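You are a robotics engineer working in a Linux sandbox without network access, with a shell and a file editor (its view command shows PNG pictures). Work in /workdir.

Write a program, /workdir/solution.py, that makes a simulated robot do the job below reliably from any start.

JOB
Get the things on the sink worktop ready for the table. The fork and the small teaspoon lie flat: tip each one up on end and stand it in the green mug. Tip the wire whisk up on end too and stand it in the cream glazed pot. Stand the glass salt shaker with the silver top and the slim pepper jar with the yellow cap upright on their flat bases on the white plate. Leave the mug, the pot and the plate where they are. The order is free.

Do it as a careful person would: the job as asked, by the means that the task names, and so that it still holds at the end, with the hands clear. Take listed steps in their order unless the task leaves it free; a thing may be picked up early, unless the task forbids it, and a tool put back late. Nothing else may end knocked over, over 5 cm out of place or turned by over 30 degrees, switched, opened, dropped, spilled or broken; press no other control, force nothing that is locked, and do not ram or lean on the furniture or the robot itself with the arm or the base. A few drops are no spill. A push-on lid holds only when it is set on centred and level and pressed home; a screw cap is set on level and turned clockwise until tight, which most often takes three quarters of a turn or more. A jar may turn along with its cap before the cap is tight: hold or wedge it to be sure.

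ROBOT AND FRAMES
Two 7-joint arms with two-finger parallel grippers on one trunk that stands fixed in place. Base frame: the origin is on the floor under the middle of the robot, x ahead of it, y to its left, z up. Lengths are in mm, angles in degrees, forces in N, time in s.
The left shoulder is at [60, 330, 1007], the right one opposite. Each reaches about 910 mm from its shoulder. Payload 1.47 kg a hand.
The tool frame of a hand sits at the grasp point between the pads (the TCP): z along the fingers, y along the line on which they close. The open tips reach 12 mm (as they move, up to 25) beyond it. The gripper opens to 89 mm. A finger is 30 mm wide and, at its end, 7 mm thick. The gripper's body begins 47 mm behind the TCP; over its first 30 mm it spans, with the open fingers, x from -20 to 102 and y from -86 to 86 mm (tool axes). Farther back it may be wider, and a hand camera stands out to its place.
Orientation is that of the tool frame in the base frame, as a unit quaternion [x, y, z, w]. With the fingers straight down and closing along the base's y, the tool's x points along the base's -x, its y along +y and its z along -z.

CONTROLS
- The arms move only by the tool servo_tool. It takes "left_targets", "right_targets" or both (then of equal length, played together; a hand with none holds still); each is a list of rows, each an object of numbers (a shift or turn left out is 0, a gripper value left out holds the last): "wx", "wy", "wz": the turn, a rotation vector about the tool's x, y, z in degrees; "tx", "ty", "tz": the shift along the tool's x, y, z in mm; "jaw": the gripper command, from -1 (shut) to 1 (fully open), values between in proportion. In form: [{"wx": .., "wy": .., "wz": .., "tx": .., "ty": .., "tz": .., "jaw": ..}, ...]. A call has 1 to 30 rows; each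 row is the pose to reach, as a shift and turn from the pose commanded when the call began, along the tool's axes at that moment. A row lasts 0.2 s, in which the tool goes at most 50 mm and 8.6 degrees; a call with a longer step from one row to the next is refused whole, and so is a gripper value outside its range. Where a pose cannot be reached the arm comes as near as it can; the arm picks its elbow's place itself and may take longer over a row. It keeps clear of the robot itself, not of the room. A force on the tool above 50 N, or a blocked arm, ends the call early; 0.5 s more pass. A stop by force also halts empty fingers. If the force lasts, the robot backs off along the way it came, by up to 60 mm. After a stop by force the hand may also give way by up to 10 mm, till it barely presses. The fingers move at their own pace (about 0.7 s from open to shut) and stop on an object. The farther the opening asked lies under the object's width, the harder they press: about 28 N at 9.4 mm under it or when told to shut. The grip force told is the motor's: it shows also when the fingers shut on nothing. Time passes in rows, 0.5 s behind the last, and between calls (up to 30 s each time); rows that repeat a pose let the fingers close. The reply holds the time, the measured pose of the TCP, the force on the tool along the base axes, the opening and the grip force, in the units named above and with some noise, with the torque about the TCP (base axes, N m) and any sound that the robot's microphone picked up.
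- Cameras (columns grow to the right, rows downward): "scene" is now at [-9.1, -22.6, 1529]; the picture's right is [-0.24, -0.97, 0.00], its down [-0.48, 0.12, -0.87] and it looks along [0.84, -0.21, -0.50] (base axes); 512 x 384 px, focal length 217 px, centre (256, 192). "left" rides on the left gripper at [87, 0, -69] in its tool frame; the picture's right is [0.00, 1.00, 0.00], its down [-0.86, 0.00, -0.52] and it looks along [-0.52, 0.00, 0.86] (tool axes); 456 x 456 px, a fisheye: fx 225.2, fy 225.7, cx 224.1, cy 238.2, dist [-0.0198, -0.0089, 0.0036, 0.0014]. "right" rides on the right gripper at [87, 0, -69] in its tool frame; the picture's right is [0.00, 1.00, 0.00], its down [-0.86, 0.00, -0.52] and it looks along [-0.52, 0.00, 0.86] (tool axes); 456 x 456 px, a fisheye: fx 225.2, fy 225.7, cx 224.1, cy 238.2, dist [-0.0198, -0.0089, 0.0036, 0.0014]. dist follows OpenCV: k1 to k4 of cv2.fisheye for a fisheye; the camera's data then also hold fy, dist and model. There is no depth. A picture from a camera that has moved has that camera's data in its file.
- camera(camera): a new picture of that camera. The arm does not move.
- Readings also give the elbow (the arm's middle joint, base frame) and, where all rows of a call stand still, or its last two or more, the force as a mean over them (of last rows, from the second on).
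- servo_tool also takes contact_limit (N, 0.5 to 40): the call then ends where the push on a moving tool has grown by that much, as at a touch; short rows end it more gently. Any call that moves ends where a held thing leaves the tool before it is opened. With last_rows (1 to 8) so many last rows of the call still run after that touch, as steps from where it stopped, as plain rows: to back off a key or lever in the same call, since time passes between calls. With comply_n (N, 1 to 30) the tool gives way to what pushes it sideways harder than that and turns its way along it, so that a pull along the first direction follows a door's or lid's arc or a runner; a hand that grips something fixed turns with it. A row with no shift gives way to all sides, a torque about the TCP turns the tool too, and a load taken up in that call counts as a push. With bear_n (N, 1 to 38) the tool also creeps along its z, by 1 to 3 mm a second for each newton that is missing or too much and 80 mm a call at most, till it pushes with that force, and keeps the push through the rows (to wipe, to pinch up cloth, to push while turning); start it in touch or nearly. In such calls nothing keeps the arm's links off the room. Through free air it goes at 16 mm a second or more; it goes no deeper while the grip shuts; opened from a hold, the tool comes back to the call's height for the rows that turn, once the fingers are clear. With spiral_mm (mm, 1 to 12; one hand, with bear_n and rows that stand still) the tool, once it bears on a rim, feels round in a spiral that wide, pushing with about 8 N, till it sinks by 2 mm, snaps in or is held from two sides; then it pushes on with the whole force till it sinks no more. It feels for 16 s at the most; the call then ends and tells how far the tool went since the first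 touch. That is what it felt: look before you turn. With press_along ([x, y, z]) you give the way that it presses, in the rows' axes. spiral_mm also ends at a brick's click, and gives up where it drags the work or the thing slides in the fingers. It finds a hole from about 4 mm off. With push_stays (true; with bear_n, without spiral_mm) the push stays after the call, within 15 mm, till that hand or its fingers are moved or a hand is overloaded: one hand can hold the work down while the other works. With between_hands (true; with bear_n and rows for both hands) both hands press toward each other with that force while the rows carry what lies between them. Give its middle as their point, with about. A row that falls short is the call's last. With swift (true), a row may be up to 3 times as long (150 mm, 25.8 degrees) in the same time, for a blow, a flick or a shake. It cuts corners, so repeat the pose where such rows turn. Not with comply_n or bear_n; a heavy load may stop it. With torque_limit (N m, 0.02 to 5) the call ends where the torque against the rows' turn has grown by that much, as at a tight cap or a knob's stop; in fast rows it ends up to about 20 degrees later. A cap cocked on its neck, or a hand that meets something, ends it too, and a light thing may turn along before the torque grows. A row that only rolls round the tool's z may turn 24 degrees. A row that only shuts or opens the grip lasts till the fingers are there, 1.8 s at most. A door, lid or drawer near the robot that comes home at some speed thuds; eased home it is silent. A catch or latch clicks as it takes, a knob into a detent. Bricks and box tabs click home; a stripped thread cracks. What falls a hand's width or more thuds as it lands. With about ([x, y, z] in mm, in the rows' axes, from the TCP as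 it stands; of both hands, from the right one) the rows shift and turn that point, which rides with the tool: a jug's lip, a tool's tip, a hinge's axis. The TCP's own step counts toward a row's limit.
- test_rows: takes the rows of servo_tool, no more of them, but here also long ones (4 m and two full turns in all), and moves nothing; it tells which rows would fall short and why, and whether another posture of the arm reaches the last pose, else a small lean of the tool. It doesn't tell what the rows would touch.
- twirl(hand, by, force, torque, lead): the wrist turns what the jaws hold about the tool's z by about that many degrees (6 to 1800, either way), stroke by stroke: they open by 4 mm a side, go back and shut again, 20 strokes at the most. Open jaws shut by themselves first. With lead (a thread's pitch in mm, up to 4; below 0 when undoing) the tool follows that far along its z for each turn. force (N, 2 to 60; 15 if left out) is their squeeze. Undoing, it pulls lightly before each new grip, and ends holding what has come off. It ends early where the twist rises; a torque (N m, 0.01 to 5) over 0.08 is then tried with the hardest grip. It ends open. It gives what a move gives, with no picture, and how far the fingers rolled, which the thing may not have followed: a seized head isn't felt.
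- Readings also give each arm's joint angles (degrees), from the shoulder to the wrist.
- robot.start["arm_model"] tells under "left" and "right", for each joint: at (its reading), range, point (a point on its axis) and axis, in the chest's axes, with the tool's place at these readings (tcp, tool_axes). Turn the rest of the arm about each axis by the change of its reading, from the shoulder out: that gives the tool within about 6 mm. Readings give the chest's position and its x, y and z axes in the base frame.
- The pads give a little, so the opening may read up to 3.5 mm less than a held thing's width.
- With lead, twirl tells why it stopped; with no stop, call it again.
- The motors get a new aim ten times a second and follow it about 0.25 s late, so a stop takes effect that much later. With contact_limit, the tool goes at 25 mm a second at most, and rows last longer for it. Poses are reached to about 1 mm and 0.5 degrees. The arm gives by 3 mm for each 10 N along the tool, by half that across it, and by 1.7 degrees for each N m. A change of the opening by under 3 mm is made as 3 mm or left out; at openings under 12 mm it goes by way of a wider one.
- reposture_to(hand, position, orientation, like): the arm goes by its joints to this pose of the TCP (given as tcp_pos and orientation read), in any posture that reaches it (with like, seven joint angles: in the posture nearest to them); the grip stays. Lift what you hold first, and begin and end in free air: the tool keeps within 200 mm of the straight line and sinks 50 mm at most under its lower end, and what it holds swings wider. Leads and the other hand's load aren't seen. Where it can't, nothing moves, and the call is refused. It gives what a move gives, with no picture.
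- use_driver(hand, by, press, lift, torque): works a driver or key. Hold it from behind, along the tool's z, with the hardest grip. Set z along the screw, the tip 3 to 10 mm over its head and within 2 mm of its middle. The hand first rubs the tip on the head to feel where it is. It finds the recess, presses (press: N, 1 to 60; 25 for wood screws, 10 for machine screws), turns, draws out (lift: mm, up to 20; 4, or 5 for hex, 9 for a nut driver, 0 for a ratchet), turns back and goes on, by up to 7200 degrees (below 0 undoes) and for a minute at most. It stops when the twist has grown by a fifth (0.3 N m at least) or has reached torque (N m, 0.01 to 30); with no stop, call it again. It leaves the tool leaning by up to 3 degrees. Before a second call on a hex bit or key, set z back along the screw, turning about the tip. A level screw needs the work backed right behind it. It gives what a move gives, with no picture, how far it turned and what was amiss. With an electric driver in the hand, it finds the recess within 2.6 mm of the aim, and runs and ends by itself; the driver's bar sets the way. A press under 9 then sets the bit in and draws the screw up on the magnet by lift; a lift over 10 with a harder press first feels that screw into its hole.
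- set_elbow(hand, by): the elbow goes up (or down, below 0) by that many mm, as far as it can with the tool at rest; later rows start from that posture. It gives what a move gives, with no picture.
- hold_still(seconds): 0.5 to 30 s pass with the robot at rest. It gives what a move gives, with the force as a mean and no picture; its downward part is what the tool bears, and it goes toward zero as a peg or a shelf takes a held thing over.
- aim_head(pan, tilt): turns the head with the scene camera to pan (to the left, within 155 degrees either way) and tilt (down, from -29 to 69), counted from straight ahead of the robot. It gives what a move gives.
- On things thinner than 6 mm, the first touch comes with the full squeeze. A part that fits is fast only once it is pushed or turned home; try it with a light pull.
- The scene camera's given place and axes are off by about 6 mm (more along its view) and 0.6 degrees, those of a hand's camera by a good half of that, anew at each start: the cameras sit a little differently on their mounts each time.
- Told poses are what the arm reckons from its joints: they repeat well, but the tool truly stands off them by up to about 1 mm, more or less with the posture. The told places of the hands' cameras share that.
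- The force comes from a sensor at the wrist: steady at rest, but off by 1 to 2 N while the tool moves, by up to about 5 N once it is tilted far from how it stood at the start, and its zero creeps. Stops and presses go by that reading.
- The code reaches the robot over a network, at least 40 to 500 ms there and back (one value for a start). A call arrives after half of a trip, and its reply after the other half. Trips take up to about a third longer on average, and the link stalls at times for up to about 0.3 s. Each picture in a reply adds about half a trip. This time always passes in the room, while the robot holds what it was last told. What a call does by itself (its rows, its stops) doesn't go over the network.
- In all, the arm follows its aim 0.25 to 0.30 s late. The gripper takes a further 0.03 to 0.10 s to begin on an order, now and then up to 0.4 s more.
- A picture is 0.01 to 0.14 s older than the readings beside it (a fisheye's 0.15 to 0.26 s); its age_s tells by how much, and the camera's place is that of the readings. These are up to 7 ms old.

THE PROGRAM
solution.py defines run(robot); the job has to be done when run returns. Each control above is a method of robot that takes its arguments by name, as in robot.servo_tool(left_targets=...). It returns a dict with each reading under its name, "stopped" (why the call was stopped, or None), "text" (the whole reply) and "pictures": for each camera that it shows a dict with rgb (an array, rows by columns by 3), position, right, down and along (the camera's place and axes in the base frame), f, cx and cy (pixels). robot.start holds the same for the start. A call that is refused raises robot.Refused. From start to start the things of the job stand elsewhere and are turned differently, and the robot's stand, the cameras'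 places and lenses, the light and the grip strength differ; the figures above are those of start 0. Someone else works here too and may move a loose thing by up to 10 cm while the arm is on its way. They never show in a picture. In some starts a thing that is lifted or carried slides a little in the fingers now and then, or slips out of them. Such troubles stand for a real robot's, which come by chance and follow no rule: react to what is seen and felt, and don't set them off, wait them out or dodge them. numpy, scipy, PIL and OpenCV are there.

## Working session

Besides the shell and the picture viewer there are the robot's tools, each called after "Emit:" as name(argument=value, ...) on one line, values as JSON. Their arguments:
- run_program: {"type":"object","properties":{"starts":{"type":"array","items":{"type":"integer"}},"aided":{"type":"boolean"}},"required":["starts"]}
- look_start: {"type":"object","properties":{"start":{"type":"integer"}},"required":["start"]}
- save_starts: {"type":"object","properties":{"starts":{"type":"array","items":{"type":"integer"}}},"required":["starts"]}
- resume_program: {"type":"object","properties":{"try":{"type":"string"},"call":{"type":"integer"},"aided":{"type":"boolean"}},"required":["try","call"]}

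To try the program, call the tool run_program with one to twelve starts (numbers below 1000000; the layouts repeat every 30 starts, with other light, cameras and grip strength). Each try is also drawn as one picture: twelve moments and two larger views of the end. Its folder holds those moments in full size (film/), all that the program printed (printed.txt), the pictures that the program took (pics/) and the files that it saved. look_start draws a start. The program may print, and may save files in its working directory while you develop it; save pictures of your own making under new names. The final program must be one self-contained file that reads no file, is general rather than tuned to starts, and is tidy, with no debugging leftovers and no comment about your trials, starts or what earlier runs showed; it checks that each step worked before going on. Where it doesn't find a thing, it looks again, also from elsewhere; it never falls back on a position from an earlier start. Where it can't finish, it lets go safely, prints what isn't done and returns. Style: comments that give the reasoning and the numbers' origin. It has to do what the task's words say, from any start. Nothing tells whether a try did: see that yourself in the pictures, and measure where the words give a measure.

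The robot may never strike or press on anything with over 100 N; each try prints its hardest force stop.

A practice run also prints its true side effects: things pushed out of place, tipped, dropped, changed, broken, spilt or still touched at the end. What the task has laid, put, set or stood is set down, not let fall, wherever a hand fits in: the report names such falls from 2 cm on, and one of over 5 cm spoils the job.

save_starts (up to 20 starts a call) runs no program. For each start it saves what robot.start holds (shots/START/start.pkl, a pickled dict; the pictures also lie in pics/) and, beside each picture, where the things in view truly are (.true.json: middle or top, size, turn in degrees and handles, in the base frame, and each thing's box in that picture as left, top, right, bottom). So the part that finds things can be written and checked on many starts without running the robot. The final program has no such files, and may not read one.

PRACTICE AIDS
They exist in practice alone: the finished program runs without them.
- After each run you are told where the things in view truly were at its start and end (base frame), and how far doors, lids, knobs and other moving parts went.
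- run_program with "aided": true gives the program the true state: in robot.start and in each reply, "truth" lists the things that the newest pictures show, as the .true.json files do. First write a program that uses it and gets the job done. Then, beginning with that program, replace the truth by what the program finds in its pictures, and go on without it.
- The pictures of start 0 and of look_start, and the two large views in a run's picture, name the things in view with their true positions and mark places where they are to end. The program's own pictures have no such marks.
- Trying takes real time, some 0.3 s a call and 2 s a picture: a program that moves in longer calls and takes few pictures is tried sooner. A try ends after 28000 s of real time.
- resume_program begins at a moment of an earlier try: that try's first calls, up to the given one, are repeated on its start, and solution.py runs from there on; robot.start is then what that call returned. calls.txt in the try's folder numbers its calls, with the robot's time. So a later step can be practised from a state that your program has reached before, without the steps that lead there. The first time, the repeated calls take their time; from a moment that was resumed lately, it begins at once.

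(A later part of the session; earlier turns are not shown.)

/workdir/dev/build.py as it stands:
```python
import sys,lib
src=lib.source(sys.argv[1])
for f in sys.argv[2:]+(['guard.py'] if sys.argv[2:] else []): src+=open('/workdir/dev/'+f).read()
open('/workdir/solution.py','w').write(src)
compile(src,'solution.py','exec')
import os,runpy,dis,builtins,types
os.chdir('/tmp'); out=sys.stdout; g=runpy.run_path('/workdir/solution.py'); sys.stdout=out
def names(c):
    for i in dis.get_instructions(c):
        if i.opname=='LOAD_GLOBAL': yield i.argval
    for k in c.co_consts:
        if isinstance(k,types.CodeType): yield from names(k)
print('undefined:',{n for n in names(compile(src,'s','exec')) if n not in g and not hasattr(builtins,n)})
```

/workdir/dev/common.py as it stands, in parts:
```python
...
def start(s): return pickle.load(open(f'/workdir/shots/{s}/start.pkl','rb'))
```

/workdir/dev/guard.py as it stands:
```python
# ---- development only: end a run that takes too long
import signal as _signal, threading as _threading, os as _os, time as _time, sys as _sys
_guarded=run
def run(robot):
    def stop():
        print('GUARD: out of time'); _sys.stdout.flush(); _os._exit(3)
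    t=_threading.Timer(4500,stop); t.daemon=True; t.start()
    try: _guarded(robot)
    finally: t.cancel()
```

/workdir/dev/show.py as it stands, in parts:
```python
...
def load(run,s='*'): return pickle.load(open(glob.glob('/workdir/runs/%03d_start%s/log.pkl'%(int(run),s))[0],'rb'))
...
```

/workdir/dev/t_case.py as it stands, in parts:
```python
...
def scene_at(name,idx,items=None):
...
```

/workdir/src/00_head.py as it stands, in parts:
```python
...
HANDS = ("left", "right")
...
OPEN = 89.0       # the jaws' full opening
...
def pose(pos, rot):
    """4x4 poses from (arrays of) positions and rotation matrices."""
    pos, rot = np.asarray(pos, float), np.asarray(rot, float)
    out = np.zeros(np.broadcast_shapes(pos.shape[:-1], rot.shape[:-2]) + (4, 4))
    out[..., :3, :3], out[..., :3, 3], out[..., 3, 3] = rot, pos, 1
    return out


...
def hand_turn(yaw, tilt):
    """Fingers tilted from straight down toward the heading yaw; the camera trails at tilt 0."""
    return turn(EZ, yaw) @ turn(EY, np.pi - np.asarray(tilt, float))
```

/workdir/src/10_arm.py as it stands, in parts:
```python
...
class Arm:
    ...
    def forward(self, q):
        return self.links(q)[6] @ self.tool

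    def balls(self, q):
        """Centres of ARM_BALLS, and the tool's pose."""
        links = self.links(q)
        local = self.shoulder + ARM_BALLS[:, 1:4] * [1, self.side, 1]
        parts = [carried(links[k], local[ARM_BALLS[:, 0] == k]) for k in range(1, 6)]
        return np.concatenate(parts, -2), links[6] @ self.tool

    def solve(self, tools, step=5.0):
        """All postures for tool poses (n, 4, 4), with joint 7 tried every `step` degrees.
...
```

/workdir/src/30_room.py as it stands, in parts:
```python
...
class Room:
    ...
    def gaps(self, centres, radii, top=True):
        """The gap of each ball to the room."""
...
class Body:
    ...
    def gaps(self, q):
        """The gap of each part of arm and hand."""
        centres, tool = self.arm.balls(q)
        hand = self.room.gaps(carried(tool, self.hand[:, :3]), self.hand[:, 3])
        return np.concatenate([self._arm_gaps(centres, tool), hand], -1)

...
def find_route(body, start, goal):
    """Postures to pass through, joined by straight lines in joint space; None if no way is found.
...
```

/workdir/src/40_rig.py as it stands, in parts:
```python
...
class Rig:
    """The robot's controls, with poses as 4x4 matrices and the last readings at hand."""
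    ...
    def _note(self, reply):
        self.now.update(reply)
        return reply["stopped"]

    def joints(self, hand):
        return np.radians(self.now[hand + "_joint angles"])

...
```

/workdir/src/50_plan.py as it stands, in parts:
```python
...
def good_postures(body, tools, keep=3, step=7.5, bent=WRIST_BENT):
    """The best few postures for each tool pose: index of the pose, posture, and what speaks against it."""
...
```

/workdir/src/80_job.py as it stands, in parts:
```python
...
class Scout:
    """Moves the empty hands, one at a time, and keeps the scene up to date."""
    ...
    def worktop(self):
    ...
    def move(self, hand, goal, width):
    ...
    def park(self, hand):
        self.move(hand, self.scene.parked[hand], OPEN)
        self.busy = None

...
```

Emit:
run_program(starts=[350,351,352,353,354,355,356,357,358,359,360,361], aided=true)

```text
start 350: the program ran to its end; ended at 566 s after 330 calls; force stops 0; side effects: none; picture: runs/028_start350/film.png
truly, at the start (base frame, mm): teaspoon middle [680.0, 167.0, 917.0], turned -170.0 degrees; enamel mug middle [886.0, 108.0, 950.0], turned -120.0 degrees; fork middle [577.0, 85.0, 921.0], turned -180.0 degrees; whisk middle [577.0, 20.0, 937.0], turned 180.0 degrees; glazed plant pot middle [892.0, -136.0, 1017.0], turned -74.0 degrees; spice jar middle [392.0, -277.0, 960.0], turned 71.0 degrees; side plate top [611.0, -237.0, 916.0], turned -98.0 degrees; salt shaker middle [395.0, -24.0, 954.0], turned 6.0 degrees; lid middle [392.0, -277.0, 1004.0], turned 71.0 degrees
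truly, at the end (base frame, mm): teaspoon middle [927.0, 121.0, 976.0], turned 163.0 degrees; enamel mug middle [887.0, 107.0, 950.0], turned -120.0 degrees; fork middle [925.0, 106.0, 987.0], turned 160.0 degrees; whisk middle [870.0, -133.0, 1042.0], turned 22.0 degrees; glazed plant pot middle [892.0, -136.0, 1017.0], turned -74.0 degrees; spice jar middle [580.0, -237.0, 966.0], turned 31.0 degrees; side plate top [611.0, -237.0, 916.0], turned -98.0 degrees; salt shaker middle [641.0, -236.0, 960.0], turned -29.0 degrees
truly, parts that move: sink unit cupboard door turns from 0 (shut) to 94 (open) degrees: 0 at the start, 0 to 0 on the way, 0 at the end; tap spout turns from 0 (shut) to 60 (open) degrees: 0 at the start, 0 to 0 on the way, 0 at the end
the fingers did not get the teaspoon
END clock 565.5 real 1004 cpu 111

start 351: the program ran to its end; ended at 457 s after 276 calls; force stops 0; side effects: none; picture: runs/028_start351/film.png
truly, at the start (base frame, mm): teaspoon middle [509.0, 140.0, 917.0], turned -180.0 degrees; enamel mug middle [815.0, 124.0, 950.0], turned -11.0 degrees; fork middle [569.0, 85.0, 921.0], turned -177.0 degrees; whisk middle [509.0, 20.0, 937.0], turned 180.0 degrees; glazed plant pot middle [863.0, -132.0, 1017.0], turned 135.0 degrees; spice jar middle [415.0, -375.0, 960.0], turned 106.0 degrees; side plate top [556.0, -141.0, 916.0], turned -78.0 degrees; salt shaker middle [389.0, -70.0, 954.0], turned 90.0 degrees; lid middle [415.0, -375.0, 1004.0], turned 106.0 degrees
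truly, at the end (base frame, mm): teaspoon middle [816.0, 124.0, 966.0], turned -168.0 degrees; enamel mug middle [817.0, 123.0, 950.0], turned -11.0 degrees; fork middle [782.0, 166.0, 1009.0], turned -70.0 degrees; whisk middle [844.0, -126.0, 1042.0], turned 9.0 degrees; glazed plant pot middle [863.0, -132.0, 1017.0], turned 135.0 degrees; spice jar middle [528.0, -142.0, 966.0], turned 145.0 degrees; side plate top [556.0, -141.0, 916.0], turned -78.0 degrees; salt shaker middle [587.0, -141.0, 960.0], turned 70.0 degrees
truly, parts that move: sink unit cupboard door turns from 0 (shut) to 94 (open) degrees: 0 at the start, 0 to 0 on the way, 0 at the end
END clock 456.8 real 834 cpu 90

start 352: the program ran to its end; ended at 614 s after 363 calls; force stops 0; side effects: none; picture: runs/028_start352/film.png
truly, at the start (base frame, mm): teaspoon middle [663.0, 139.0, 917.0], turned 54.0 degrees; enamel mug middle [919.0, 79.0, 950.0], turned -3.0 degrees; fork middle [537.0, -90.0, 921.0], turned -151.0 degrees; whisk middle [500.0, 20.0, 937.0], turned 180.0 degrees; glazed plant pot middle [805.0, -192.0, 1017.0], turned -170.0 degrees; spice jar middle [385.0, -305.0, 960.0], turned -29.0 degrees; side plate top [542.0, -277.0, 916.0], turned -80.0 degrees; salt shaker middle [407.0, 113.0, 954.0], turned 170.0 degrees; lid middle [385.0, -305.0, 1004.0], turned -29.0 degrees
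truly, at the end (base frame, mm): enamel mug middle [919.0, 79.0, 950.0], turned -3.0 degrees; fork middle [862.0, 89.0, 1011.0], turned -2.0 degrees; whisk middle [819.0, -169.0, 1034.0], turned -119.0 degrees; glazed plant pot middle [805.0, -192.0, 1017.0], turned -169.0 degrees; spice jar middle [513.0, -277.0, 966.0], turned -39.0 degrees; side plate top [542.0, -277.0, 916.0], turned -80.0 degrees; salt shaker middle [572.0, -277.0, 960.0], turned 115.0 degrees
truly, parts that move: sink unit cupboard door turns from 0 (shut) to 94 (open) degrees: 0 at the start, 0 to 0 on the way, 0 at the end
END clock 614.2 real 1048 cpu 128

start 353: the program ran to its end; ended at 449 s after 275 calls; force stops 0; side effects: none; picture: runs/028_start353/film.png
truly, at the start (base frame, mm): teaspoon middle [435.0, 114.0, 917.0], turned -24.0 degrees; enamel mug middle [862.0, 88.0, 950.0], turned 89.0 degrees; fork middle [681.0, 81.0, 921.0], turned 113.0 degrees; whisk middle [540.0, -103.0, 937.0], turned -180.0 degrees; glazed plant pot middle [867.0, -308.0, 1017.0], turned -157.0 degrees; spice jar middle [409.0, -333.0, 960.0], turned -55.0 degrees; side plate top [590.0, -293.0, 916.0], turned 90.0 degrees; salt shaker middle [396.0, -191.0, 954.0], turned 19.0 degrees; lid middle [409.0, -333.0, 1004.0], turned -55.0 degrees
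truly, at the end (base frame, mm): enamel mug middle [862.0, 88.0, 950.0], turned 89.0 degrees; fork middle [880.0, 44.0, 989.0], turned 136.0 degrees; whisk middle [850.0, -302.0, 1043.0], turned -42.0 degrees; glazed plant pot middle [867.0, -308.0, 1017.0], turned -157.0 degrees; spice jar middle [562.0, -293.0, 966.0], turned -21.0 degrees; side plate top [590.0, -293.0, 916.0], turned 90.0 degrees; salt shaker middle [622.0, -293.0, 960.0], turned 19.0 degrees
truly, parts that move: sink unit cupboard door turns from 0 (shut) to 94 (open) degrees: 0 at the start, 0 to 0 on the way, 0 at the end; tap spout turns from 0 (shut) to 60 (open) degrees: 0 at the start, 0 to 0 on the way, 0 at the end; tap lever turns from 0 (shut) to 40 (open) degrees: -0 at the start, -0 to -0 on the way, -0 at the end
END clock 449.0 real 794 cpu 85

start 354: the program ran to its end; ended at 767 s after 425 calls; force stops 0; side effects: none; picture: runs/028_start354/film.png
truly, at the start (base frame, mm): teaspoon middle [709.0, 105.0, 917.0], turned 13.0 degrees; enamel mug middle [810.0, 0.0, 950.0], turned 8.0 degrees; fork middle [512.0, 123.0, 921.0], turned 176.0 degrees; whisk middle [497.0, -41.0, 937.0], turned -170.0 degrees; glazed plant pot middle [776.0, -248.0, 1017.0], turned -10.0 degrees; spice jar middle [416.0, -405.0, 960.0], turned -40.0 degrees; side plate top [540.0, -258.0, 916.0], turned 90.0 degrees; salt shaker middle [370.0, -135.0, 954.0], turned -106.0 degrees; lid middle [416.0, -405.0, 1004.0], turned -40.0 degrees
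truly, at the end (base frame, mm): teaspoon middle [809.0, -11.0, 967.0], turned 123.0 degrees; enamel mug middle [806.0, -3.0, 950.0], turned 8.0 degrees; fork middle [815.0, -30.0, 990.0], turned 147.0 degrees; whisk middle [789.0, -233.0, 1041.0], turned -140.0 degrees; glazed plant pot middle [776.0, -248.0, 1017.0], turned -10.0 degrees; spice jar middle [510.0, -258.0, 966.0], turned -5.0 degrees; side plate top [540.0, -258.0, 916.0], turned 90.0 degrees; salt shaker middle [571.0, -258.0, 960.0], turned -50.0 degrees
truly, parts that move: tap spout turns from 0 (shut) to 60 (open) degrees: 0 at the start, 0 to 0 on the way, 0 at the end; tap lever turns from 0 (shut) to 40 (open) degrees: -0 at the start, -0 to -0 on the way, -0 at the end
the teaspoon is not where it was
  STOP stopped in row 5 (left hand): the held thing left the tool; the commanded pose is now the measured one
the fork slipped out
there is no room for this grip on the fork
  STOP stopped (right hand): the arm was blocked (forearm on something outside); the commanded pose is now the
stopped (right hand): the arm was blocked (forearm on something outside); the commanded pose is now the measur
Not sure: the teaspoon was let go in the mug, but is not to be made out there.
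END clock 766.7 real 1252 cpu 152

start 355: the program ran to its end; ended at 635 s after 332 calls; force stops 0; side effects: none; picture: runs/028_start355/film.png
truly, at the start (base frame, mm): teaspoon middle [399.0, 91.0, 917.0], turned -79.0 degrees; enamel mug middle [936.0, 88.0, 950.0], turned -14.0 degrees; fork middle [540.0, 31.0, 921.0], turned -180.0 degrees; whisk middle [540.0, -34.0, 937.0], turned 180.0 degrees; glazed plant pot middle [883.0, -156.0, 1017.0], turned -91.0 degrees; spice jar middle [418.0, -258.0, 960.0], turned 153.0 degrees; side plate top [590.0, -224.0, 916.0], turned 90.0 degrees; salt shaker middle [446.0, -136.0, 954.0], turned -147.0 degrees; lid middle [418.0, -258.0, 1004.0], turned 153.0 degrees
truly, at the end (base frame, mm): enamel mug middle [936.0, 87.0, 950.0], turned -14.0 degrees; fork middle [954.0, 85.0, 986.0], turned 172.0 degrees; glazed plant pot middle [883.0, -156.0, 1017.0], turned -91.0 degrees; spice jar middle [570.0, -202.0, 966.0], turned 167.0 degrees; side plate top [590.0, -224.0, 916.0], turned 90.0 degrees; salt shaker middle [611.0, -245.0, 960.0], turned -148.0 degrees
truly, parts that move: sink unit cupboard door turns from 0 (shut) to 94 (open) degrees: 0 at the start, 0 to 0 on the way, 0 at the end
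the teaspoon is not where it was
the fork is taken back
END clock 635.1 real 1062 cpu 105

start 356: the program ran to its end; ended at 666 s after 365 calls; force stops 0; side effects: none; picture: runs/028_start356/film.png
truly, at the start (base frame, mm): teaspoon middle [729.0, 57.0, 917.0], turned -180.0 degrees; enamel mug middle [871.0, 36.0, 950.0], turned 97.0 degrees; fork middle [446.0, 97.0, 921.0], turned -161.0 degrees; whisk middle [544.0, -69.0, 937.0], turned 170.0 degrees; glazed plant pot middle [889.0, -216.0, 1017.0], turned 11.0 degrees; spice jar middle [391.0, -328.0, 960.0], turned -106.0 degrees; side plate top [579.0, -357.0, 916.0], turned 2.0 degrees; salt shaker middle [405.0, -199.0, 954.0], turned -148.0 degrees; lid middle [391.0, -328.0, 1004.0], turned -106.0 degrees
truly, at the end (base frame, mm): teaspoon middle [884.0, 8.0, 967.0], turned 173.0 degrees; enamel mug middle [871.0, 36.0, 950.0], turned 97.0 degrees; whisk middle [869.0, -221.0, 1043.0], turned 45.0 degrees; glazed plant pot middle [889.0, -216.0, 1017.0], turned 11.0 degrees; spice jar middle [558.0, -336.0, 966.0], turned -72.0 degrees; side plate top [579.0, -357.0, 916.0], turned 2.0 degrees; salt shaker middle [600.0, -378.0, 960.0], turned -133.0 degrees
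truly, parts that move: sink unit cupboard door turns from 0 (shut) to 94 (open) degrees: 0 at the start, 0 to 0 on the way, 0 at the end; tap lever turns from 0 (shut) to 40 (open) degrees: -0 at the start, -0 to -0 on the way, -0 at the end; tap spout turns from 0 (shut) to 60 (open) degrees: 0 at the start, 0 to 0 on the way, 0 at the end
END clock 665.6 real 1164 cpu 154

start 357: the program ran to its end; ended at 598 s after 310 calls; force stops 0; side effects: none; picture: runs/028_start357/film.png
truly, at the start (base frame, mm): teaspoon middle [445.0, 139.0, 917.0], turned -78.0 degrees; enamel mug middle [874.0, 77.0, 950.0], turned 88.0 degrees; fork middle [589.0, 85.0, 921.0], turned -180.0 degrees; whisk middle [589.0, 20.0, 937.0], turned 180.0 degrees; glazed plant pot middle [879.0, -120.0, 1017.0], turned 90.0 degrees; spice jar middle [416.0, -224.0, 960.0], turned -13.0 degrees; side plate top [631.0, -187.0, 916.0], turned -111.0 degrees; salt shaker middle [448.0, -128.0, 954.0], turned -19.0 degrees; lid middle [416.0, -224.0, 1004.0], turned -13.0 degrees
truly, at the end (base frame, mm): teaspoon middle [892.0, 75.0, 970.0], turned 164.0 degrees; enamel mug middle [873.0, 76.0, 950.0], turned 88.0 degrees; fork middle [903.0, 50.0, 987.0], turned 165.0 degrees; whisk middle [863.0, -115.0, 1043.0], turned -29.0 degrees; glazed plant pot middle [879.0, -120.0, 1017.0], turned 90.0 degrees; spice jar middle [600.0, -186.0, 966.0], turned 57.0 degrees; side plate top [631.0, -187.0, 916.0], turned -111.0 degrees; salt shaker middle [661.0, -186.0, 960.0], turned -85.0 degrees
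truly, parts that move: sink unit cupboard door turns from 0 (shut) to 94 (open) degrees: 0 at the start, 0 to 0 on the way, 0 at the end
END clock 598.1 real 1039 cpu 106

start 358: the program ran to its end; ended at 901 s after 422 calls; force stops 0; side effects: none; picture: runs/028_start358/film.png
truly, at the start (base frame, mm): teaspoon middle [526.0, 112.0, 917.0], turned 50.0 degrees; enamel mug middle [860.0, -31.0, 950.0], turned -178.0 degrees; fork middle [650.0, 105.0, 921.0], turned -116.0 degrees; whisk middle [524.0, -52.0, 937.0], turned 180.0 degrees; glazed plant pot middle [839.0, -235.0, 1017.0], turned 93.0 degrees; spice jar middle [444.0, -247.0, 960.0], turned 78.0 degrees; side plate top [590.0, -251.0, 916.0], turned 90.0 degrees; salt shaker middle [415.0, -316.0, 954.0], turned -87.0 degrees; lid middle [444.0, -247.0, 1004.0], turned 78.0 degrees
truly, at the end (base frame, mm): enamel mug middle [860.0, -31.0, 950.0], turned -178.0 degrees; fork middle [831.0, -20.0, 1009.0], turned -5.0 degrees; whisk middle [818.0, -231.0, 1042.0], turned -43.0 degrees; glazed plant pot middle [839.0, -235.0, 1017.0], turned 93.0 degrees; spice jar middle [560.0, -250.0, 966.0], turned 88.0 degrees; side plate top [590.0, -251.0, 916.0], turned 90.0 degrees; salt shaker middle [620.0, -250.0, 960.0], turned -87.0 degrees
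truly, parts that move: sink unit cupboard door turns from 0 (shut) to 94 (open) degrees: 0 at the start, 0 to 0 on the way, 0 at the end
END clock 901.3 real 1421 cpu 185

start 359: the program ran to its end; ended at 529 s after 283 calls; force stops 0; side effects: none; picture: runs/028_start359/film.png
truly, at the start (base frame, mm): teaspoon middle [538.0, 130.0, 917.0], turned -97.0 degrees; enamel mug middle [695.0, 92.0, 950.0], turned 153.0 degrees; fork middle [418.0, -2.0, 921.0], turned 94.0 degrees; whisk middle [490.0, -145.0, 937.0], turned 180.0 degrees; glazed plant pot middle [799.0, -311.0, 1017.0], turned -117.0 degrees; spice jar middle [367.0, -395.0, 960.0], turned 18.0 degrees; side plate top [540.0, -335.0, 916.0], turned 90.0 degrees; salt shaker middle [397.0, -225.0, 954.0], turned -118.0 degrees; lid middle [367.0, -395.0, 1004.0], turned 18.0 degrees
truly, at the end (base frame, mm): teaspoon middle [732.0, 89.0, 968.0], turned -125.0 degrees; enamel mug middle [699.0, 94.0, 950.0], turned 152.0 degrees; fork middle [705.0, 53.0, 989.0], turned 89.0 degrees; whisk middle [787.0, -299.0, 1043.0], turned -62.0 degrees; glazed plant pot middle [799.0, -311.0, 1017.0], turned -117.0 degrees; spice jar middle [519.0, -314.0, 966.0], turned 47.0 degrees; side plate top [540.0, -335.0, 916.0], turned 90.0 degrees; salt shaker middle [562.0, -357.0, 960.0], turned -113.0 degrees
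truly, parts that move: sink unit cupboard door turns from 0 (shut) to 94 (open) degrees: 0 at the start, 0 to 0 on the way, 0 at the end; tap lever turns from 0 (shut) to 40 (open) degrees: -0 at the start, -0 to -0 on the way, -0 at the end; tap spout turns from 0 (shut) to 60 (open) degrees: 0 at the start, 0 to 0 on the way, 0 at the end
END clock 529.1 real 923 cpu 93

start 360: the program ran to its end; ended at 530 s after 303 calls; force stops 0; side effects: none; picture: runs/028_start360/film.png
truly, at the start (base frame, mm): teaspoon middle [509.0, -269.0, 917.0], turned 91.0 degrees; enamel mug middle [542.0, 30.0, 950.0], turned -36.0 degrees; fork middle [565.0, -233.0, 921.0], turned -90.0 degrees; whisk middle [640.0, -270.0, 937.0], turned -92.0 degrees; glazed plant pot middle [826.0, 59.0, 1017.0], turned -86.0 degrees; spice jar middle [646.0, -461.0, 960.0], turned -17.0 degrees; side plate top [883.0, -356.0, 916.0], turned -16.0 degrees; salt shaker middle [767.0, -192.0, 954.0], turned -20.0 degrees
truly, at the end (base frame, mm): teaspoon middle [541.0, 50.0, 966.0], turned -105.0 degrees; enamel mug middle [542.0, 31.0, 950.0], turned -36.0 degrees; fork middle [538.0, 72.0, 988.0], turned -115.0 degrees; whisk middle [809.0, 40.0, 1041.0], turned 14.0 degrees; glazed plant pot middle [826.0, 59.0, 1017.0], turned -86.0 degrees; spice jar middle [863.0, -336.0, 966.0], turned 8.0 degrees; side plate top [883.0, -356.0, 916.0], turned -16.0 degrees; salt shaker middle [905.0, -380.0, 960.0], turned -60.0 degrees
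truly, parts that move: sink unit cupboard door turns from 0 (shut) to 94 (open) degrees: 0 at the start, 0 to 0 on the way, 0 at the end; tap spout turns from 0 (shut) to 60 (open) degrees: 0 at the start, 0 to 0 on the way, 0 at the end; tap lever turns from 0 (shut) to 40 (open) degrees: -0 at the start, -0 to -0 on the way, -0 at the end
the teaspoon is not where it was
END clock 529.9 real 942 cpu 94

start 361: the program ran to its end; ended at 664 s after 366 calls; force stops 0; side effects: none; picture: runs/028_start361/film.png
truly, at the start (base frame, mm): teaspoon middle [589.0, 163.0, 917.0], turned -3.0 degrees; enamel mug middle [894.0, 94.0, 950.0], turned 10.0 degrees; fork middle [603.0, 85.0, 921.0], turned -180.0 degrees; whisk middle [466.0, -2.0, 936.0], turned 11.0 degrees; glazed plant pot middle [893.0, -120.0, 1017.0], turned 90.0 degrees; spice jar middle [492.0, -270.0, 960.0], turned 177.0 degrees; side plate top [652.0, -226.0, 916.0], turned 16.0 degrees; salt shaker middle [413.0, -224.0, 954.0], turned -131.0 degrees; lid middle [492.0, -270.0, 1004.0], turned 177.0 degrees
truly, at the end (base frame, mm): enamel mug middle [895.0, 94.0, 950.0], turned 9.0 degrees; fork middle [910.0, 107.0, 988.0], turned -164.0 degrees; glazed plant pot middle [893.0, -120.0, 1017.0], turned 90.0 degrees; spice jar middle [621.0, -225.0, 966.0], turned -178.0 degrees; side plate top [652.0, -226.0, 916.0], turned 16.0 degrees; salt shaker middle [683.0, -226.0, 960.0], turned -141.0 degrees
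truly, parts that move: sink unit cupboard door turns from 0 (shut) to 94 (open) degrees: 0 at the start, 0 to 0 on the way, 0 at the end
END clock 663.8 real 1212 cpu 157
```

```bash
cd /workdir/dev; export OMP_NUM_THREADS=1; cat > verdict.py <<'E'
import pickle,glob,re,sys,numpy as np
for r in sorted(glob.glob('/workdir/runs/%s*/log.pkl'%sys.argv[1])):
    st,L=pickle.load(open(r,'rb')); T={};F={}
    for p in L:
        for t in p['truth']:
            if 'centre' in t or t['name']=='side plate' and 'top' in t: T[t['name']]=t; F.setdefault(t['name'],t)
    c=lambda n:np.array(T[n]['centre'],float)
    out=[]
    for n,v,lim,z0,z1 in(('teaspoon','enamel mug',50,955,990),('fork','enamel mug',62,978,1015),('whisk','glazed plant pot',60,1025,1065)):
        d=np.linalg.norm((c(n)-c(v))[:2]); out.append('%s %.0f/%.0f%s'%(n[:2],d,c(n)[2],'' if d<lim and z0<c(n)[2]<z1 else ' ???'))
    txt=open(r[:-7]+'full.txt').read()
    print(r.split('/')[-2],*out,'relays',txt.count('RELAY'),'tries',txt.count('\n== '),'pics',len(L),'BAD',txt.count('BAD'),'DOUBT',txt.count('DOUBT'),'SWING',txt.count('SWING'))
E
python3 verdict.py 028; grep -n -B14 -A14 'blocked' ../runs/028_start354/full.txt | cut -c1-190 | head -60
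```

```text
028_start350 te 42/976 fo 38/987 wh 22/1042 relays 1 tries 7 pics 79 BAD 1 DOUBT 0 SWING 0
028_start351 te 1/966 fo 55/1009 wh 20/1042 relays 0 tries 5 pics 68 BAD 0 DOUBT 0 SWING 0
028_start352 te 33/970 fo 58/1011 wh 27/1034 relays 0 tries 5 pics 85 BAD 11 DOUBT 1 SWING 0
028_start353 te 24/966 fo 48/989 wh 18/1043 relays 0 tries 5 pics 67 BAD 0 DOUBT 0 SWING 0
028_start354 te 9/967 fo 28/990 wh 20/1041 relays 0 tries 8 pics 101 BAD 12 DOUBT 0 SWING 1
028_start355 te 37/977 fo 18/986 wh 25/1037 relays 0 tries 7 pics 82 BAD 0 DOUBT 0 SWING 0
028_start356 te 31/967 fo 22/986 wh 21/1043 relays 1 tries 6 pics 89 BAD 11 DOUBT 0 SWING 0
028_start357 te 19/970 fo 40/987 wh 17/1043 relays 1 tries 6 pics 73 BAD 0 DOUBT 0 SWING 0
028_start358 te 17/971 fo 31/1009 wh 21/1042 relays 1 tries 6 pics 97 BAD 13 DOUBT 0 SWING 0
028_start359 te 33/968 fo 41/989 wh 17/1043 relays 0 tries 5 pics 67 BAD 0 DOUBT 0 SWING 0
028_start360 te 19/966 fo 41/988 wh 25/1041 relays 0 tries 6 pics 72 BAD 0 DOUBT 0 SWING 0
028_start361 te 29/976 fo 20/988 wh 27/1034 relays 2 tries 7 pics 84 BAD 0 DOUBT 0 SWING 0
199-      inside fork 0.24 ('err', array([-2.,  9., -9.]), 'true rel', array([ 26., -26.,  80.]), 'tilt', 55)
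200-      inside teaspoon 0.09 ('err', array([  1., -22.,  17.]), 'true rel', array([20., -7., 57.]), 'tilt', 52)
201-  [86] left close teaspoon t=615
202-     *teaspoon    0->0 seek 0.02/0.3 err [  -3.  -28. -123.] BAD
203-  [87] left close teaspoon t=621
204-     *teaspoon    0->0 seek 0.06/0.3 err [  -3.  -28. -123.] BAD
205-  [88] left sweep teaspoon t=633
206-     *teaspoon    0->0 seek -0.00/0.2 err [  -3.  -28. -123.] BAD
207-  [89] left sweep teaspoon t=642
208-     *teaspoon    0->0 seek 0.07/0.2 err [  -3.  -28. -123.] BAD
209-  [90] left sweep teaspoon t=651
210-     *teaspoon    0->0 seek 0.01/0.1 err [  -3.  -28. -123.] BAD
211-  [91] left sweep teaspoon t=657
212-     *teaspoon    0->0 seek 0.01/0.2 err [  -3.  -28. -123.] BAD
213:  STOP stopped (right hand): the arm was blocked (forearm on something outside); the commanded pose is now the measured one
214-  SWING right from [-38.5 -37.6  -2.2  62.8  38.  129.  150.5] to [-40.  -34.2  20.9 100.7  52.7  71.3  50.3] got [-39.4  20.2  92.4  40.6 149.2 -76.4 -80.5]
215:stopped (right hand): the arm was blocked (forearm on something outside); the commanded pose is now the measured one
216-  [92] left sweep teaspoon t=688
217-     *teaspoon    0->0 seek -0.00/0.1 err [  -3.  -28. -123.] BAD
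218-  [93] right sweep teaspoon t=704
219-     *teaspoon    0->0 seek 0.00/0.2 err [  -3.  -28. -123.] BAD
220-  [94] right sweep teaspoon t=716
221-     *teaspoon    0->0 seek 0.07/0.2 err [  -3.  -28. -123.] BAD
222-  [95] right sweep teaspoon t=721
223-     *teaspoon    0->0 seek 0.00/0.1 err [  -3.  -28. -123.] BAD
224-  [96] right sweep teaspoon t=729
225-     *teaspoon    0->0 seek 0.03/0.2 err [  -3.  -28. -123.] BAD
226-  [97] left check teaspoon t=741
227-  [98] left check teaspoon t=745
228-     *mug         5->6 stay 0.33/1.0 seek 0.33/1.0 err [-1.  2.] handle [0] 0.3
229-      inside fork 0.34 ('err', array([ 0.,  1., -1.]), 'true rel', array([ 25., -27.,  80.]), 'tilt', 55)
```

```bash
cd /workdir/dev; export OMP_NUM_THREADS=1; grep -n 'reposture' ../runs/028_start354/calls.txt | awk -F: '$1>385' | cut -c1-330 | head -8; grep -h 'SWING' ../runs/02*/full.txt | cut -c1-200; cat > t_sw.py <<'E'
from t_case import *
st,L,sc,T=scene_at('028_start354',91); arm=sc.arms['right']
a=np.radians([-38.5,-37.6,-2.2,62.8,38.,129.,150.5]); b=np.radians([-40.,-34.2,20.9,100.7,52.7,71.3,50.3]); g=np.radians([-39.4,20.2,92.4,40.6,149.2,-76.4,-80.5])
body=sc.body('right',OPEN)
for t in np.linspace(0,1,6):
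    q=a+t*(b-a); T_=arm.forward(q); gp=body.gaps(q); print(t,T_[:3,3].round(),T_[:3,2],gp.min().round(),gp.argmin(),'own',gp[20].round(),'elbow',arm.balls(q)[0][6].round())
print(arm.forward(g)[:3,3],arm.forward(g)[:3,2],body.gaps(g).round())
print(st['arm_model']['right']['range'],sc.worktop.round(2))
E
python3 t_sw.py
```

```text
386:386 685.2 s reposture_to
387:387 686.7 s reposture_to
390:390 693.0 s reposture_to
391:391 694.5 s reposture_to
392:392 696.8 s reposture_to
393:393 699.8 s reposture_to
394:394 701.0 s reposture_to
395:395 703.0 s reposture_to
  SWING right from [-38.5 -37.6  -2.2  62.8  38.  129.  150.5] to [-40.  -34.2  20.9 100.7  52.7  71.3  50.3] got [-39.4  20.2  92.4  40.6 149.2 -76.4 -80.5]
0.0 [ 201. -269. 1450.] [ 0.54  0.2  -0.82] 51.0 20 own 51.0 elbow [ -62. -261. 1270.]
0.2 [ 267. -263. 1452.] [ 0.58  0.27 -0.77] 52.0 5 own 82.0 elbow [ -55. -260. 1273.]
0.4 [ 329. -254. 1447.] [ 0.62  0.33 -0.71] 50.0 5 own 104.0 elbow [ -49. -259. 1275.]
0.6000000000000001 [ 388. -247. 1433.] [ 0.65  0.38 -0.66] 47.0 5 own 127.0 elbow [ -43. -257. 1277.]
0.8 [ 443. -242. 1410.] [ 0.69  0.41 -0.6 ] 45.0 5 own 149.0 elbow [ -37. -256. 1279.]
1.0 [ 490. -242. 1377.] [ 0.72  0.41 -0.56] 43.0 5 own 169.0 elbow [ -31. -254. 1281.]
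[ 504.41 -203.75 1386.72] [ 0.75  0.43 -0.5 ] [ 91. 102.  50.  39.  43.  67.  44.  17.   2. -10.  22.  47.  67. 110. 149. 157. 101.  95.  99. 120. 135. 138. 154. 157. 193. 198. 112. 139. 258.
 248. 238. 247. 233. 240. 226. 214. 195. 269. 259. 249. 258. 243. 251. 237. 227. 209.]
[[-175.0, 175.0], [-116.0, 118.0], [-175.0, 175.0], [-3.0, 181.0], [-175.0, 175.0], [-95.0, 178.0], [-175.0, 175.0]] [[  0.     1.     0.   307.33]
 [ -1.     0.     0.   188.14]
 [  0.     0.     1.   910.  ]
 [  0.     0.     0.     1.  ]]
```

```bash
cd /workdir/dev; export OMP_NUM_THREADS=1; cat > exp_sw.py <<'E'
np.set_printoptions(precision=1, suppress=True, linewidth=200)
def run(robot):
    rig=Rig(robot); scout=Scout(rig)
    for h in HANDS[::-1]: scout.park(h)
    hand='right'; arm=rig.arms[hand]
    a=np.radians([-38.5,-37.6,-2.2,62.8,38.,129.,150.5]); b=np.radians([-40.,-34.2,20.9,100.7,52.7,71.3,50.3])
    def rp(goal,tag):
        tool=arm.forward(goal); t0=rig.now['clock']
        try:
            r=robot.reposture_to(hand=hand,position=tool[:3,3].tolist(),like=np.degrees(goal).tolist(),orientation=Rotation.from_matrix(tool[:3,:3]).as_quat().tolist()); rig._note(r)
            print(tag,'off',np.degrees(rig.joints(hand)-goal),'dt %.1f'%(rig.now['clock']-t0),r['stopped'] and r['stopped'][:60]); return r
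        except robot.Refused as e: print(tag,'REFUSED',str(e)[:300])
    rp(a,'a')
    for t in (0.3,0.6,0.8,0.9,1.0): rp(a+t*(b-a),'step %.1f'%t)
    rp(a,'back')
    r=rp(b,'direct'); print(r['text'][:600])
    rp(a,'back')
    for k in range(3):
        g=b+np.radians(np.random.default_rng(k).normal(size=7)*1.5); rp(g,'jitter'); rp(a,'back')
E
python3 build.py 99 exp_sw.py
```

```text
undefined: set()
```

Emit:
run_program(starts=[354], aided=true)

```text
start 354: the program ran to its end; ended at 60 s after 19 calls; force stops 0; side effects: none; picture: runs/029_start354/film.png
truly, at the start (base frame, mm): teaspoon middle [709.0, 105.0, 917.0], turned 13.0 degrees; enamel mug middle [810.0, 0.0, 950.0], turned 8.0 degrees; fork middle [512.0, 123.0, 921.0], turned 176.0 degrees; whisk middle [497.0, -41.0, 937.0], turned -170.0 degrees; glazed plant pot middle [776.0, -248.0, 1017.0], turned -10.0 degrees; spice jar middle [416.0, -405.0, 960.0], turned -40.0 degrees; side plate top [540.0, -258.0, 916.0], turned 90.0 degrees; salt shaker middle [370.0, -135.0, 954.0], turned -106.0 degrees; lid middle [416.0, -405.0, 1004.0], turned -40.0 degrees
truly, at the end (base frame, mm): teaspoon middle [709.0, 105.0, 917.0], turned 13.0 degrees; enamel mug middle [810.0, 0.0, 950.0], turned 8.0 degrees; fork middle [512.0, 123.0, 921.0], turned 176.0 degrees; whisk middle [497.0, -41.0, 937.0], turned -170.0 degrees; glazed plant pot middle [776.0, -248.0, 1017.0], turned -10.0 degrees; spice jar middle [416.0, -405.0, 960.0], turned -40.0 degrees; side plate top [540.0, -258.0, 916.0], turned 90.0 degrees; salt shaker middle [370.0, -135.0, 954.0], turned -106.0 degrees
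a off [-0.1  0.2 -0.1 -0.3  0.2  0.2 -0.1] dt 0.9 None
step 0.3 off [ 1.9 -0.1 -0.   0.2 -1.4 -0.9  0.7] dt 1.4 None
step 0.6 off [-0.8 -0.2  0.1  0.3  0.7  0.3 -0.3] dt 1.4 None
step 0.8 off [-0.1 -0.   0.  -0.  -0.1  0.2 -0.1] dt 1.4 None
step 0.9 off [ 1.3  0.6 -0.5 -0.5 -1.  -0.1  0.6] dt 1.1 None
step 1.0 off [ 2.9  0.5 -1.1  0.3 -1.5 -1.5  0.9] dt 1.0 None
back off [ 0.6  0.  -0.1  0.  -0.3 -0.1  0.3] dt 2.8 None
direct off [  -5.7   52.    72.2  -59.9   94.1 -150.1 -128.2] dt 6.4 stopped (right hand): the arm was blocked (forearm on someth
clock: 32.6
left_tcp_pos: [200.1, 330.4, 1449.8]
left_orientation: [0.369, 0.846, -0.154, 0.351]
left_contact_force: [0.2, 0.6, 0.7]
left_ft_torque: [0.0, 0.12, -0.16]
left_grip_width: 88.9
left_finger_force: 0.1
left_joint angles: [-28.8, -32.1, -19.9, 68.6, 50.0, 132.2, 125.0]
left_elbow: [-47.8, 290.9, 1280.9]
right_tcp_pos: [499.8, -250.7, 1390.8]
right_orientation: [0.683, -0.544, 0.256, -0.415]
right_contact_force: [-0.4, -0.1, -0.4]
right_ft_torque: [-0.03, -0.09, 0.04]
right_grip_width: 88.9
right_finger_force: 0.1
right_joint angles: [-45.7, 17.8, 93.1, 40.8, 146.8, -78.8, -77.9]
righ
back off [ 1.4  0.   0.2  0.  -1.  -0.4  0.5] dt 5.9 None
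jitter off [-80.6 -31.2   1.   -1.3  62.1  59.5  -6.1] dt 2.9 None
back off [ 0.7  0.   0.1  0.  -0.4 -0.2  0.3] dt 2.9 None
jitter off [  12.3   56.4   65.1  -71.3   91.7 -158.7 -137.9] dt 5.9 None
back off [  70.2   11.9    2.8   30.9   66.4 -132.5 -102.5] dt 4.4 stopped (right hand): the arm was blocked (forearm on someth
jitter off [ 2.9  0.7 -1.1  0.1 -2.  -1.1  0.8] dt 2.5 None
back off [ 0.  -0.3 -0.1  0.5  0.1 -0.3  0.1] dt 2.8 None
```

```bash
cd /workdir/dev; export OMP_NUM_THREADS=1; cat > exp_sw.py <<'E'
np.set_printoptions(precision=1, suppress=True, linewidth=200)
def run(robot):
    rig=Rig(robot); scout=Scout(rig)
    for h in HANDS[::-1]: scout.park(h)
    hand='right'; arm=rig.arms[hand]
    a=np.radians([-38.5,-37.6,-2.2,62.8,38.,129.,150.5]); b=np.radians([-40.,-34.2,20.9,100.7,52.7,71.3,50.3])
    def rp(goal,tag=None):
        tool=arm.forward(goal); t0=rig.now['clock']
        try:
            r=robot.reposture_to(hand=hand,position=tool[:3,3].tolist(),like=np.degrees(goal).tolist(),orientation=Rotation.from_matrix(tool[:3,:3]).as_quat().tolist()); rig._note(r)
            off=np.degrees(rig.joints(hand)-goal)
            if tag: print(tag,'off',off.round().astype(int).tolist(),'B' if r['stopped'] else '')
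            return np.abs(off).max()<10
        except robot.Refused as e: print(tag,'REFUSED',str(e)[:200])
    def to(q):
        for k in range(6):
            if rp(a+np.radians(np.random.default_rng(k).normal(size=7))*(k>0)): break
        for t in (0.33,0.66,1): rp(a+t*(q-a))
    for t in (0,0,0.15,0.3,0.5,0.65,0.8,0.9):
        to(a+t*(b-a)); rp(b,'from %.2f'%t)
    for t in (0.6,0.8,0.9,0.95,1.05,1.1,1.2):
        to(a); rp(a+t*(b-a),'to %.2f'%t)
    i,Q=arm.solve(arm.forward(b)[None],1.0); d=np.abs(Q-b).max(1)
    for dj in (-20,-10,-5,5,10,20):
        near=Q[d<np.radians(40)]; g=near[np.argmin(np.abs(near[:,0]-b[0]-np.radians(dj)))]
        to(a); rp(g,'elbow %s %s'%(np.degrees(g-b).round().astype(int).tolist(),arm.balls(g)[0][6].round()))
E
python3 build.py 99 exp_sw.py
```

```text
undefined: set()
```

Emit:
run_program(starts=[354], aided=true)

```text
start 354: the program ran to its end; ended at 251 s after 111 calls; force stops 0; side effects: none; picture: runs/030_start354/film.png
truly, at the start (base frame, mm): teaspoon middle [709.0, 105.0, 917.0], turned 13.0 degrees; enamel mug middle [810.0, 0.0, 950.0], turned 8.0 degrees; fork middle [512.0, 123.0, 921.0], turned 176.0 degrees; whisk middle [497.0, -41.0, 937.0], turned -170.0 degrees; glazed plant pot middle [776.0, -248.0, 1017.0], turned -10.0 degrees; spice jar middle [416.0, -405.0, 960.0], turned -40.0 degrees; side plate top [540.0, -258.0, 916.0], turned 90.0 degrees; salt shaker middle [370.0, -135.0, 954.0], turned -106.0 degrees; lid middle [416.0, -405.0, 1004.0], turned -40.0 degrees
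truly, at the end (base frame, mm): teaspoon middle [709.0, 105.0, 917.0], turned 13.0 degrees; enamel mug middle [810.0, 0.0, 950.0], turned 8.0 degrees; fork middle [512.0, 123.0, 921.0], turned 176.0 degrees; whisk middle [497.0, -41.0, 937.0], turned -170.0 degrees; glazed plant pot middle [776.0, -248.0, 1017.0], turned -10.0 degrees; spice jar middle [416.0, -405.0, 960.0], turned -40.0 degrees; side plate top [540.0, -258.0, 916.0], turned 90.0 degrees; salt shaker middle [370.0, -135.0, 954.0], turned -106.0 degrees; lid middle [416.0, -405.0, 1004.0], turned -40.0 degrees
from 0.00 off [-6, 51, 70, -61, 103, -147, -132] B
from 0.00 off [-5, 52, 68, -58, 103, -149, -135] B
from 0.15 off [2, 0, -1, 0, -1, -1, 0] 
from 0.30 off [2, 0, -1, 0, -1, -1, 0] 
from 0.50 off [2, 0, -1, 0, -1, -1, 0] 
from 0.65 off [2, 1, -1, 0, -1, -1, 1] 
from 0.80 off [3, 1, -1, 0, -2, -1, 1] 
from 0.90 off [2, 0, -1, 0, -2, -1, 1] 
to 0.60 off [0, 0, 0, 0, 0, 0, 0] 
to 0.80 off [0, 0, 0, 0, 0, 0, 0] 
to 0.90 off [-25, -6, 7, -1, 16, 13, -6] 
to 0.95 off [5, 56, 71, -67, 95, -161, -138] 
None REFUSED it found no way there; nothing moved
to 1.05 off [46, 1, -31, -5, -37, -26, 6] B
to 1.10 off [-23, 43, 64, -49, 117, -129, -136] B
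to 1.20 off [117, 23, -74, -38, 96, -105, -98] B
elbow [-20, -5, 7, -1, 13, 11, -5] [  -6. -202. 1268.] off [14, 55, 61, -56, 88, -161, -131] B
elbow [-8, -2, 3, -1, 5, 4, -2] [ -23. -233. 1277.] off [2, 53, 71, -56, 95, -152, -133] B
elbow [-5, -1, 2, 0, 3, 2, -1] [ -27. -242. 1279.] off [2, 54, 64, -60, 100, -148, -116] B
elbow [6, 1, -2, 0, -3, -2, 2] [ -35. -268. 1283.] off [-13, 50, 72, -57, 106, -146, -134] B
elbow [9, 2, -4, 1, -5, -4, 3] [ -37. -276. 1284.] off [21, -1, -30, -24, 10, 23, 76] B
elbow [21, 3, -10, 1, -13, -8, 7] [ -42. -305. 1286.] off [-28, 49, 81, -59, 112, -140, -138] B
```

```bash
cd /workdir/dev; export OMP_NUM_THREADS=1; cat > exp_sw.py <<'E'
np.set_printoptions(precision=1, suppress=True, linewidth=200)
def run(robot):
    rig=Rig(robot); scout=Scout(rig); scene=scout.scene
    for h in HANDS[::-1]: scout.park(h)
    rng=np.random.default_rng(int(abs(robot.start['right_tcp_pos'][1]*10)))
    def rp(hand,goal):
        tool=rig.arms[hand].forward(goal); q=rig.joints(hand)
        try:
            r=robot.reposture_to(hand=hand,position=tool[:3,3].tolist(),like=np.degrees(goal).tolist(),orientation=Rotation.from_matrix(tool[:3,:3]).as_quat().tolist()); rig._note(r)
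        except robot.Refused as e: return -1
        return np.abs(np.degrees(rig.joints(hand)-goal)).max()
    rows=[]
    for hand in HANDS:
        arm=rig.arms[hand]; body=scene.body(hand,OPEN)
        for n in range(44):
            while True:
                tool=pose([rng.uniform(300,750),arm.side*rng.uniform(-100,300),rng.uniform(1230,1450)],hand_turn(rng.uniform(0,6.3),rng.uniform(-1.4,1.0)))
                i,q,c=good_postures(body,tool[None],bent=-np.pi)
                if len(q) and body.gaps(q[0]).min()>20 and (way:=find_route(body,rig.joints(hand),q[0])) is not None: break
            limit=(40,999)[n%2]
            for a,b in zip(way[:-1],way[1:]):
                legs=int(np.abs(np.degrees(b-a)).max()/limit)+1; bad=False
                for k in range(1,legs+1):
                    g=a+(b-a)*k/legs; q0=rig.joints(hand); off=rp(hand,g); rows.append((limit,np.abs(np.degrees(g-q0)).max(),np.degrees(g[5]),off))
                    if off>12 or off<0:
                        bad=True
                        if limit==40: print(hand,np.degrees(q0).round(),np.degrees(g).round(),'off %.0f'%off)
                        break
                if bad: break
        try: scout.move(hand,scene.parked[hand],OPEN)
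        except Setback as e: print(e)
    R=np.array(rows)
    for lim in (40,999):
        for name,m in (('j6>10',R[:,2]>10),('j6<10',R[:,2]<=10)):
            m=R[m&(R[:,0]==lim)]; print(lim,name,'n',len(m),'astray',(m[:,3]>12).sum(),'refused',(m[:,3]<0).sum(),'legs of astray',m[m[:,3]>12,1].round())
E
python3 build.py 99 exp_sw.py
```

```text
undefined: set()
```

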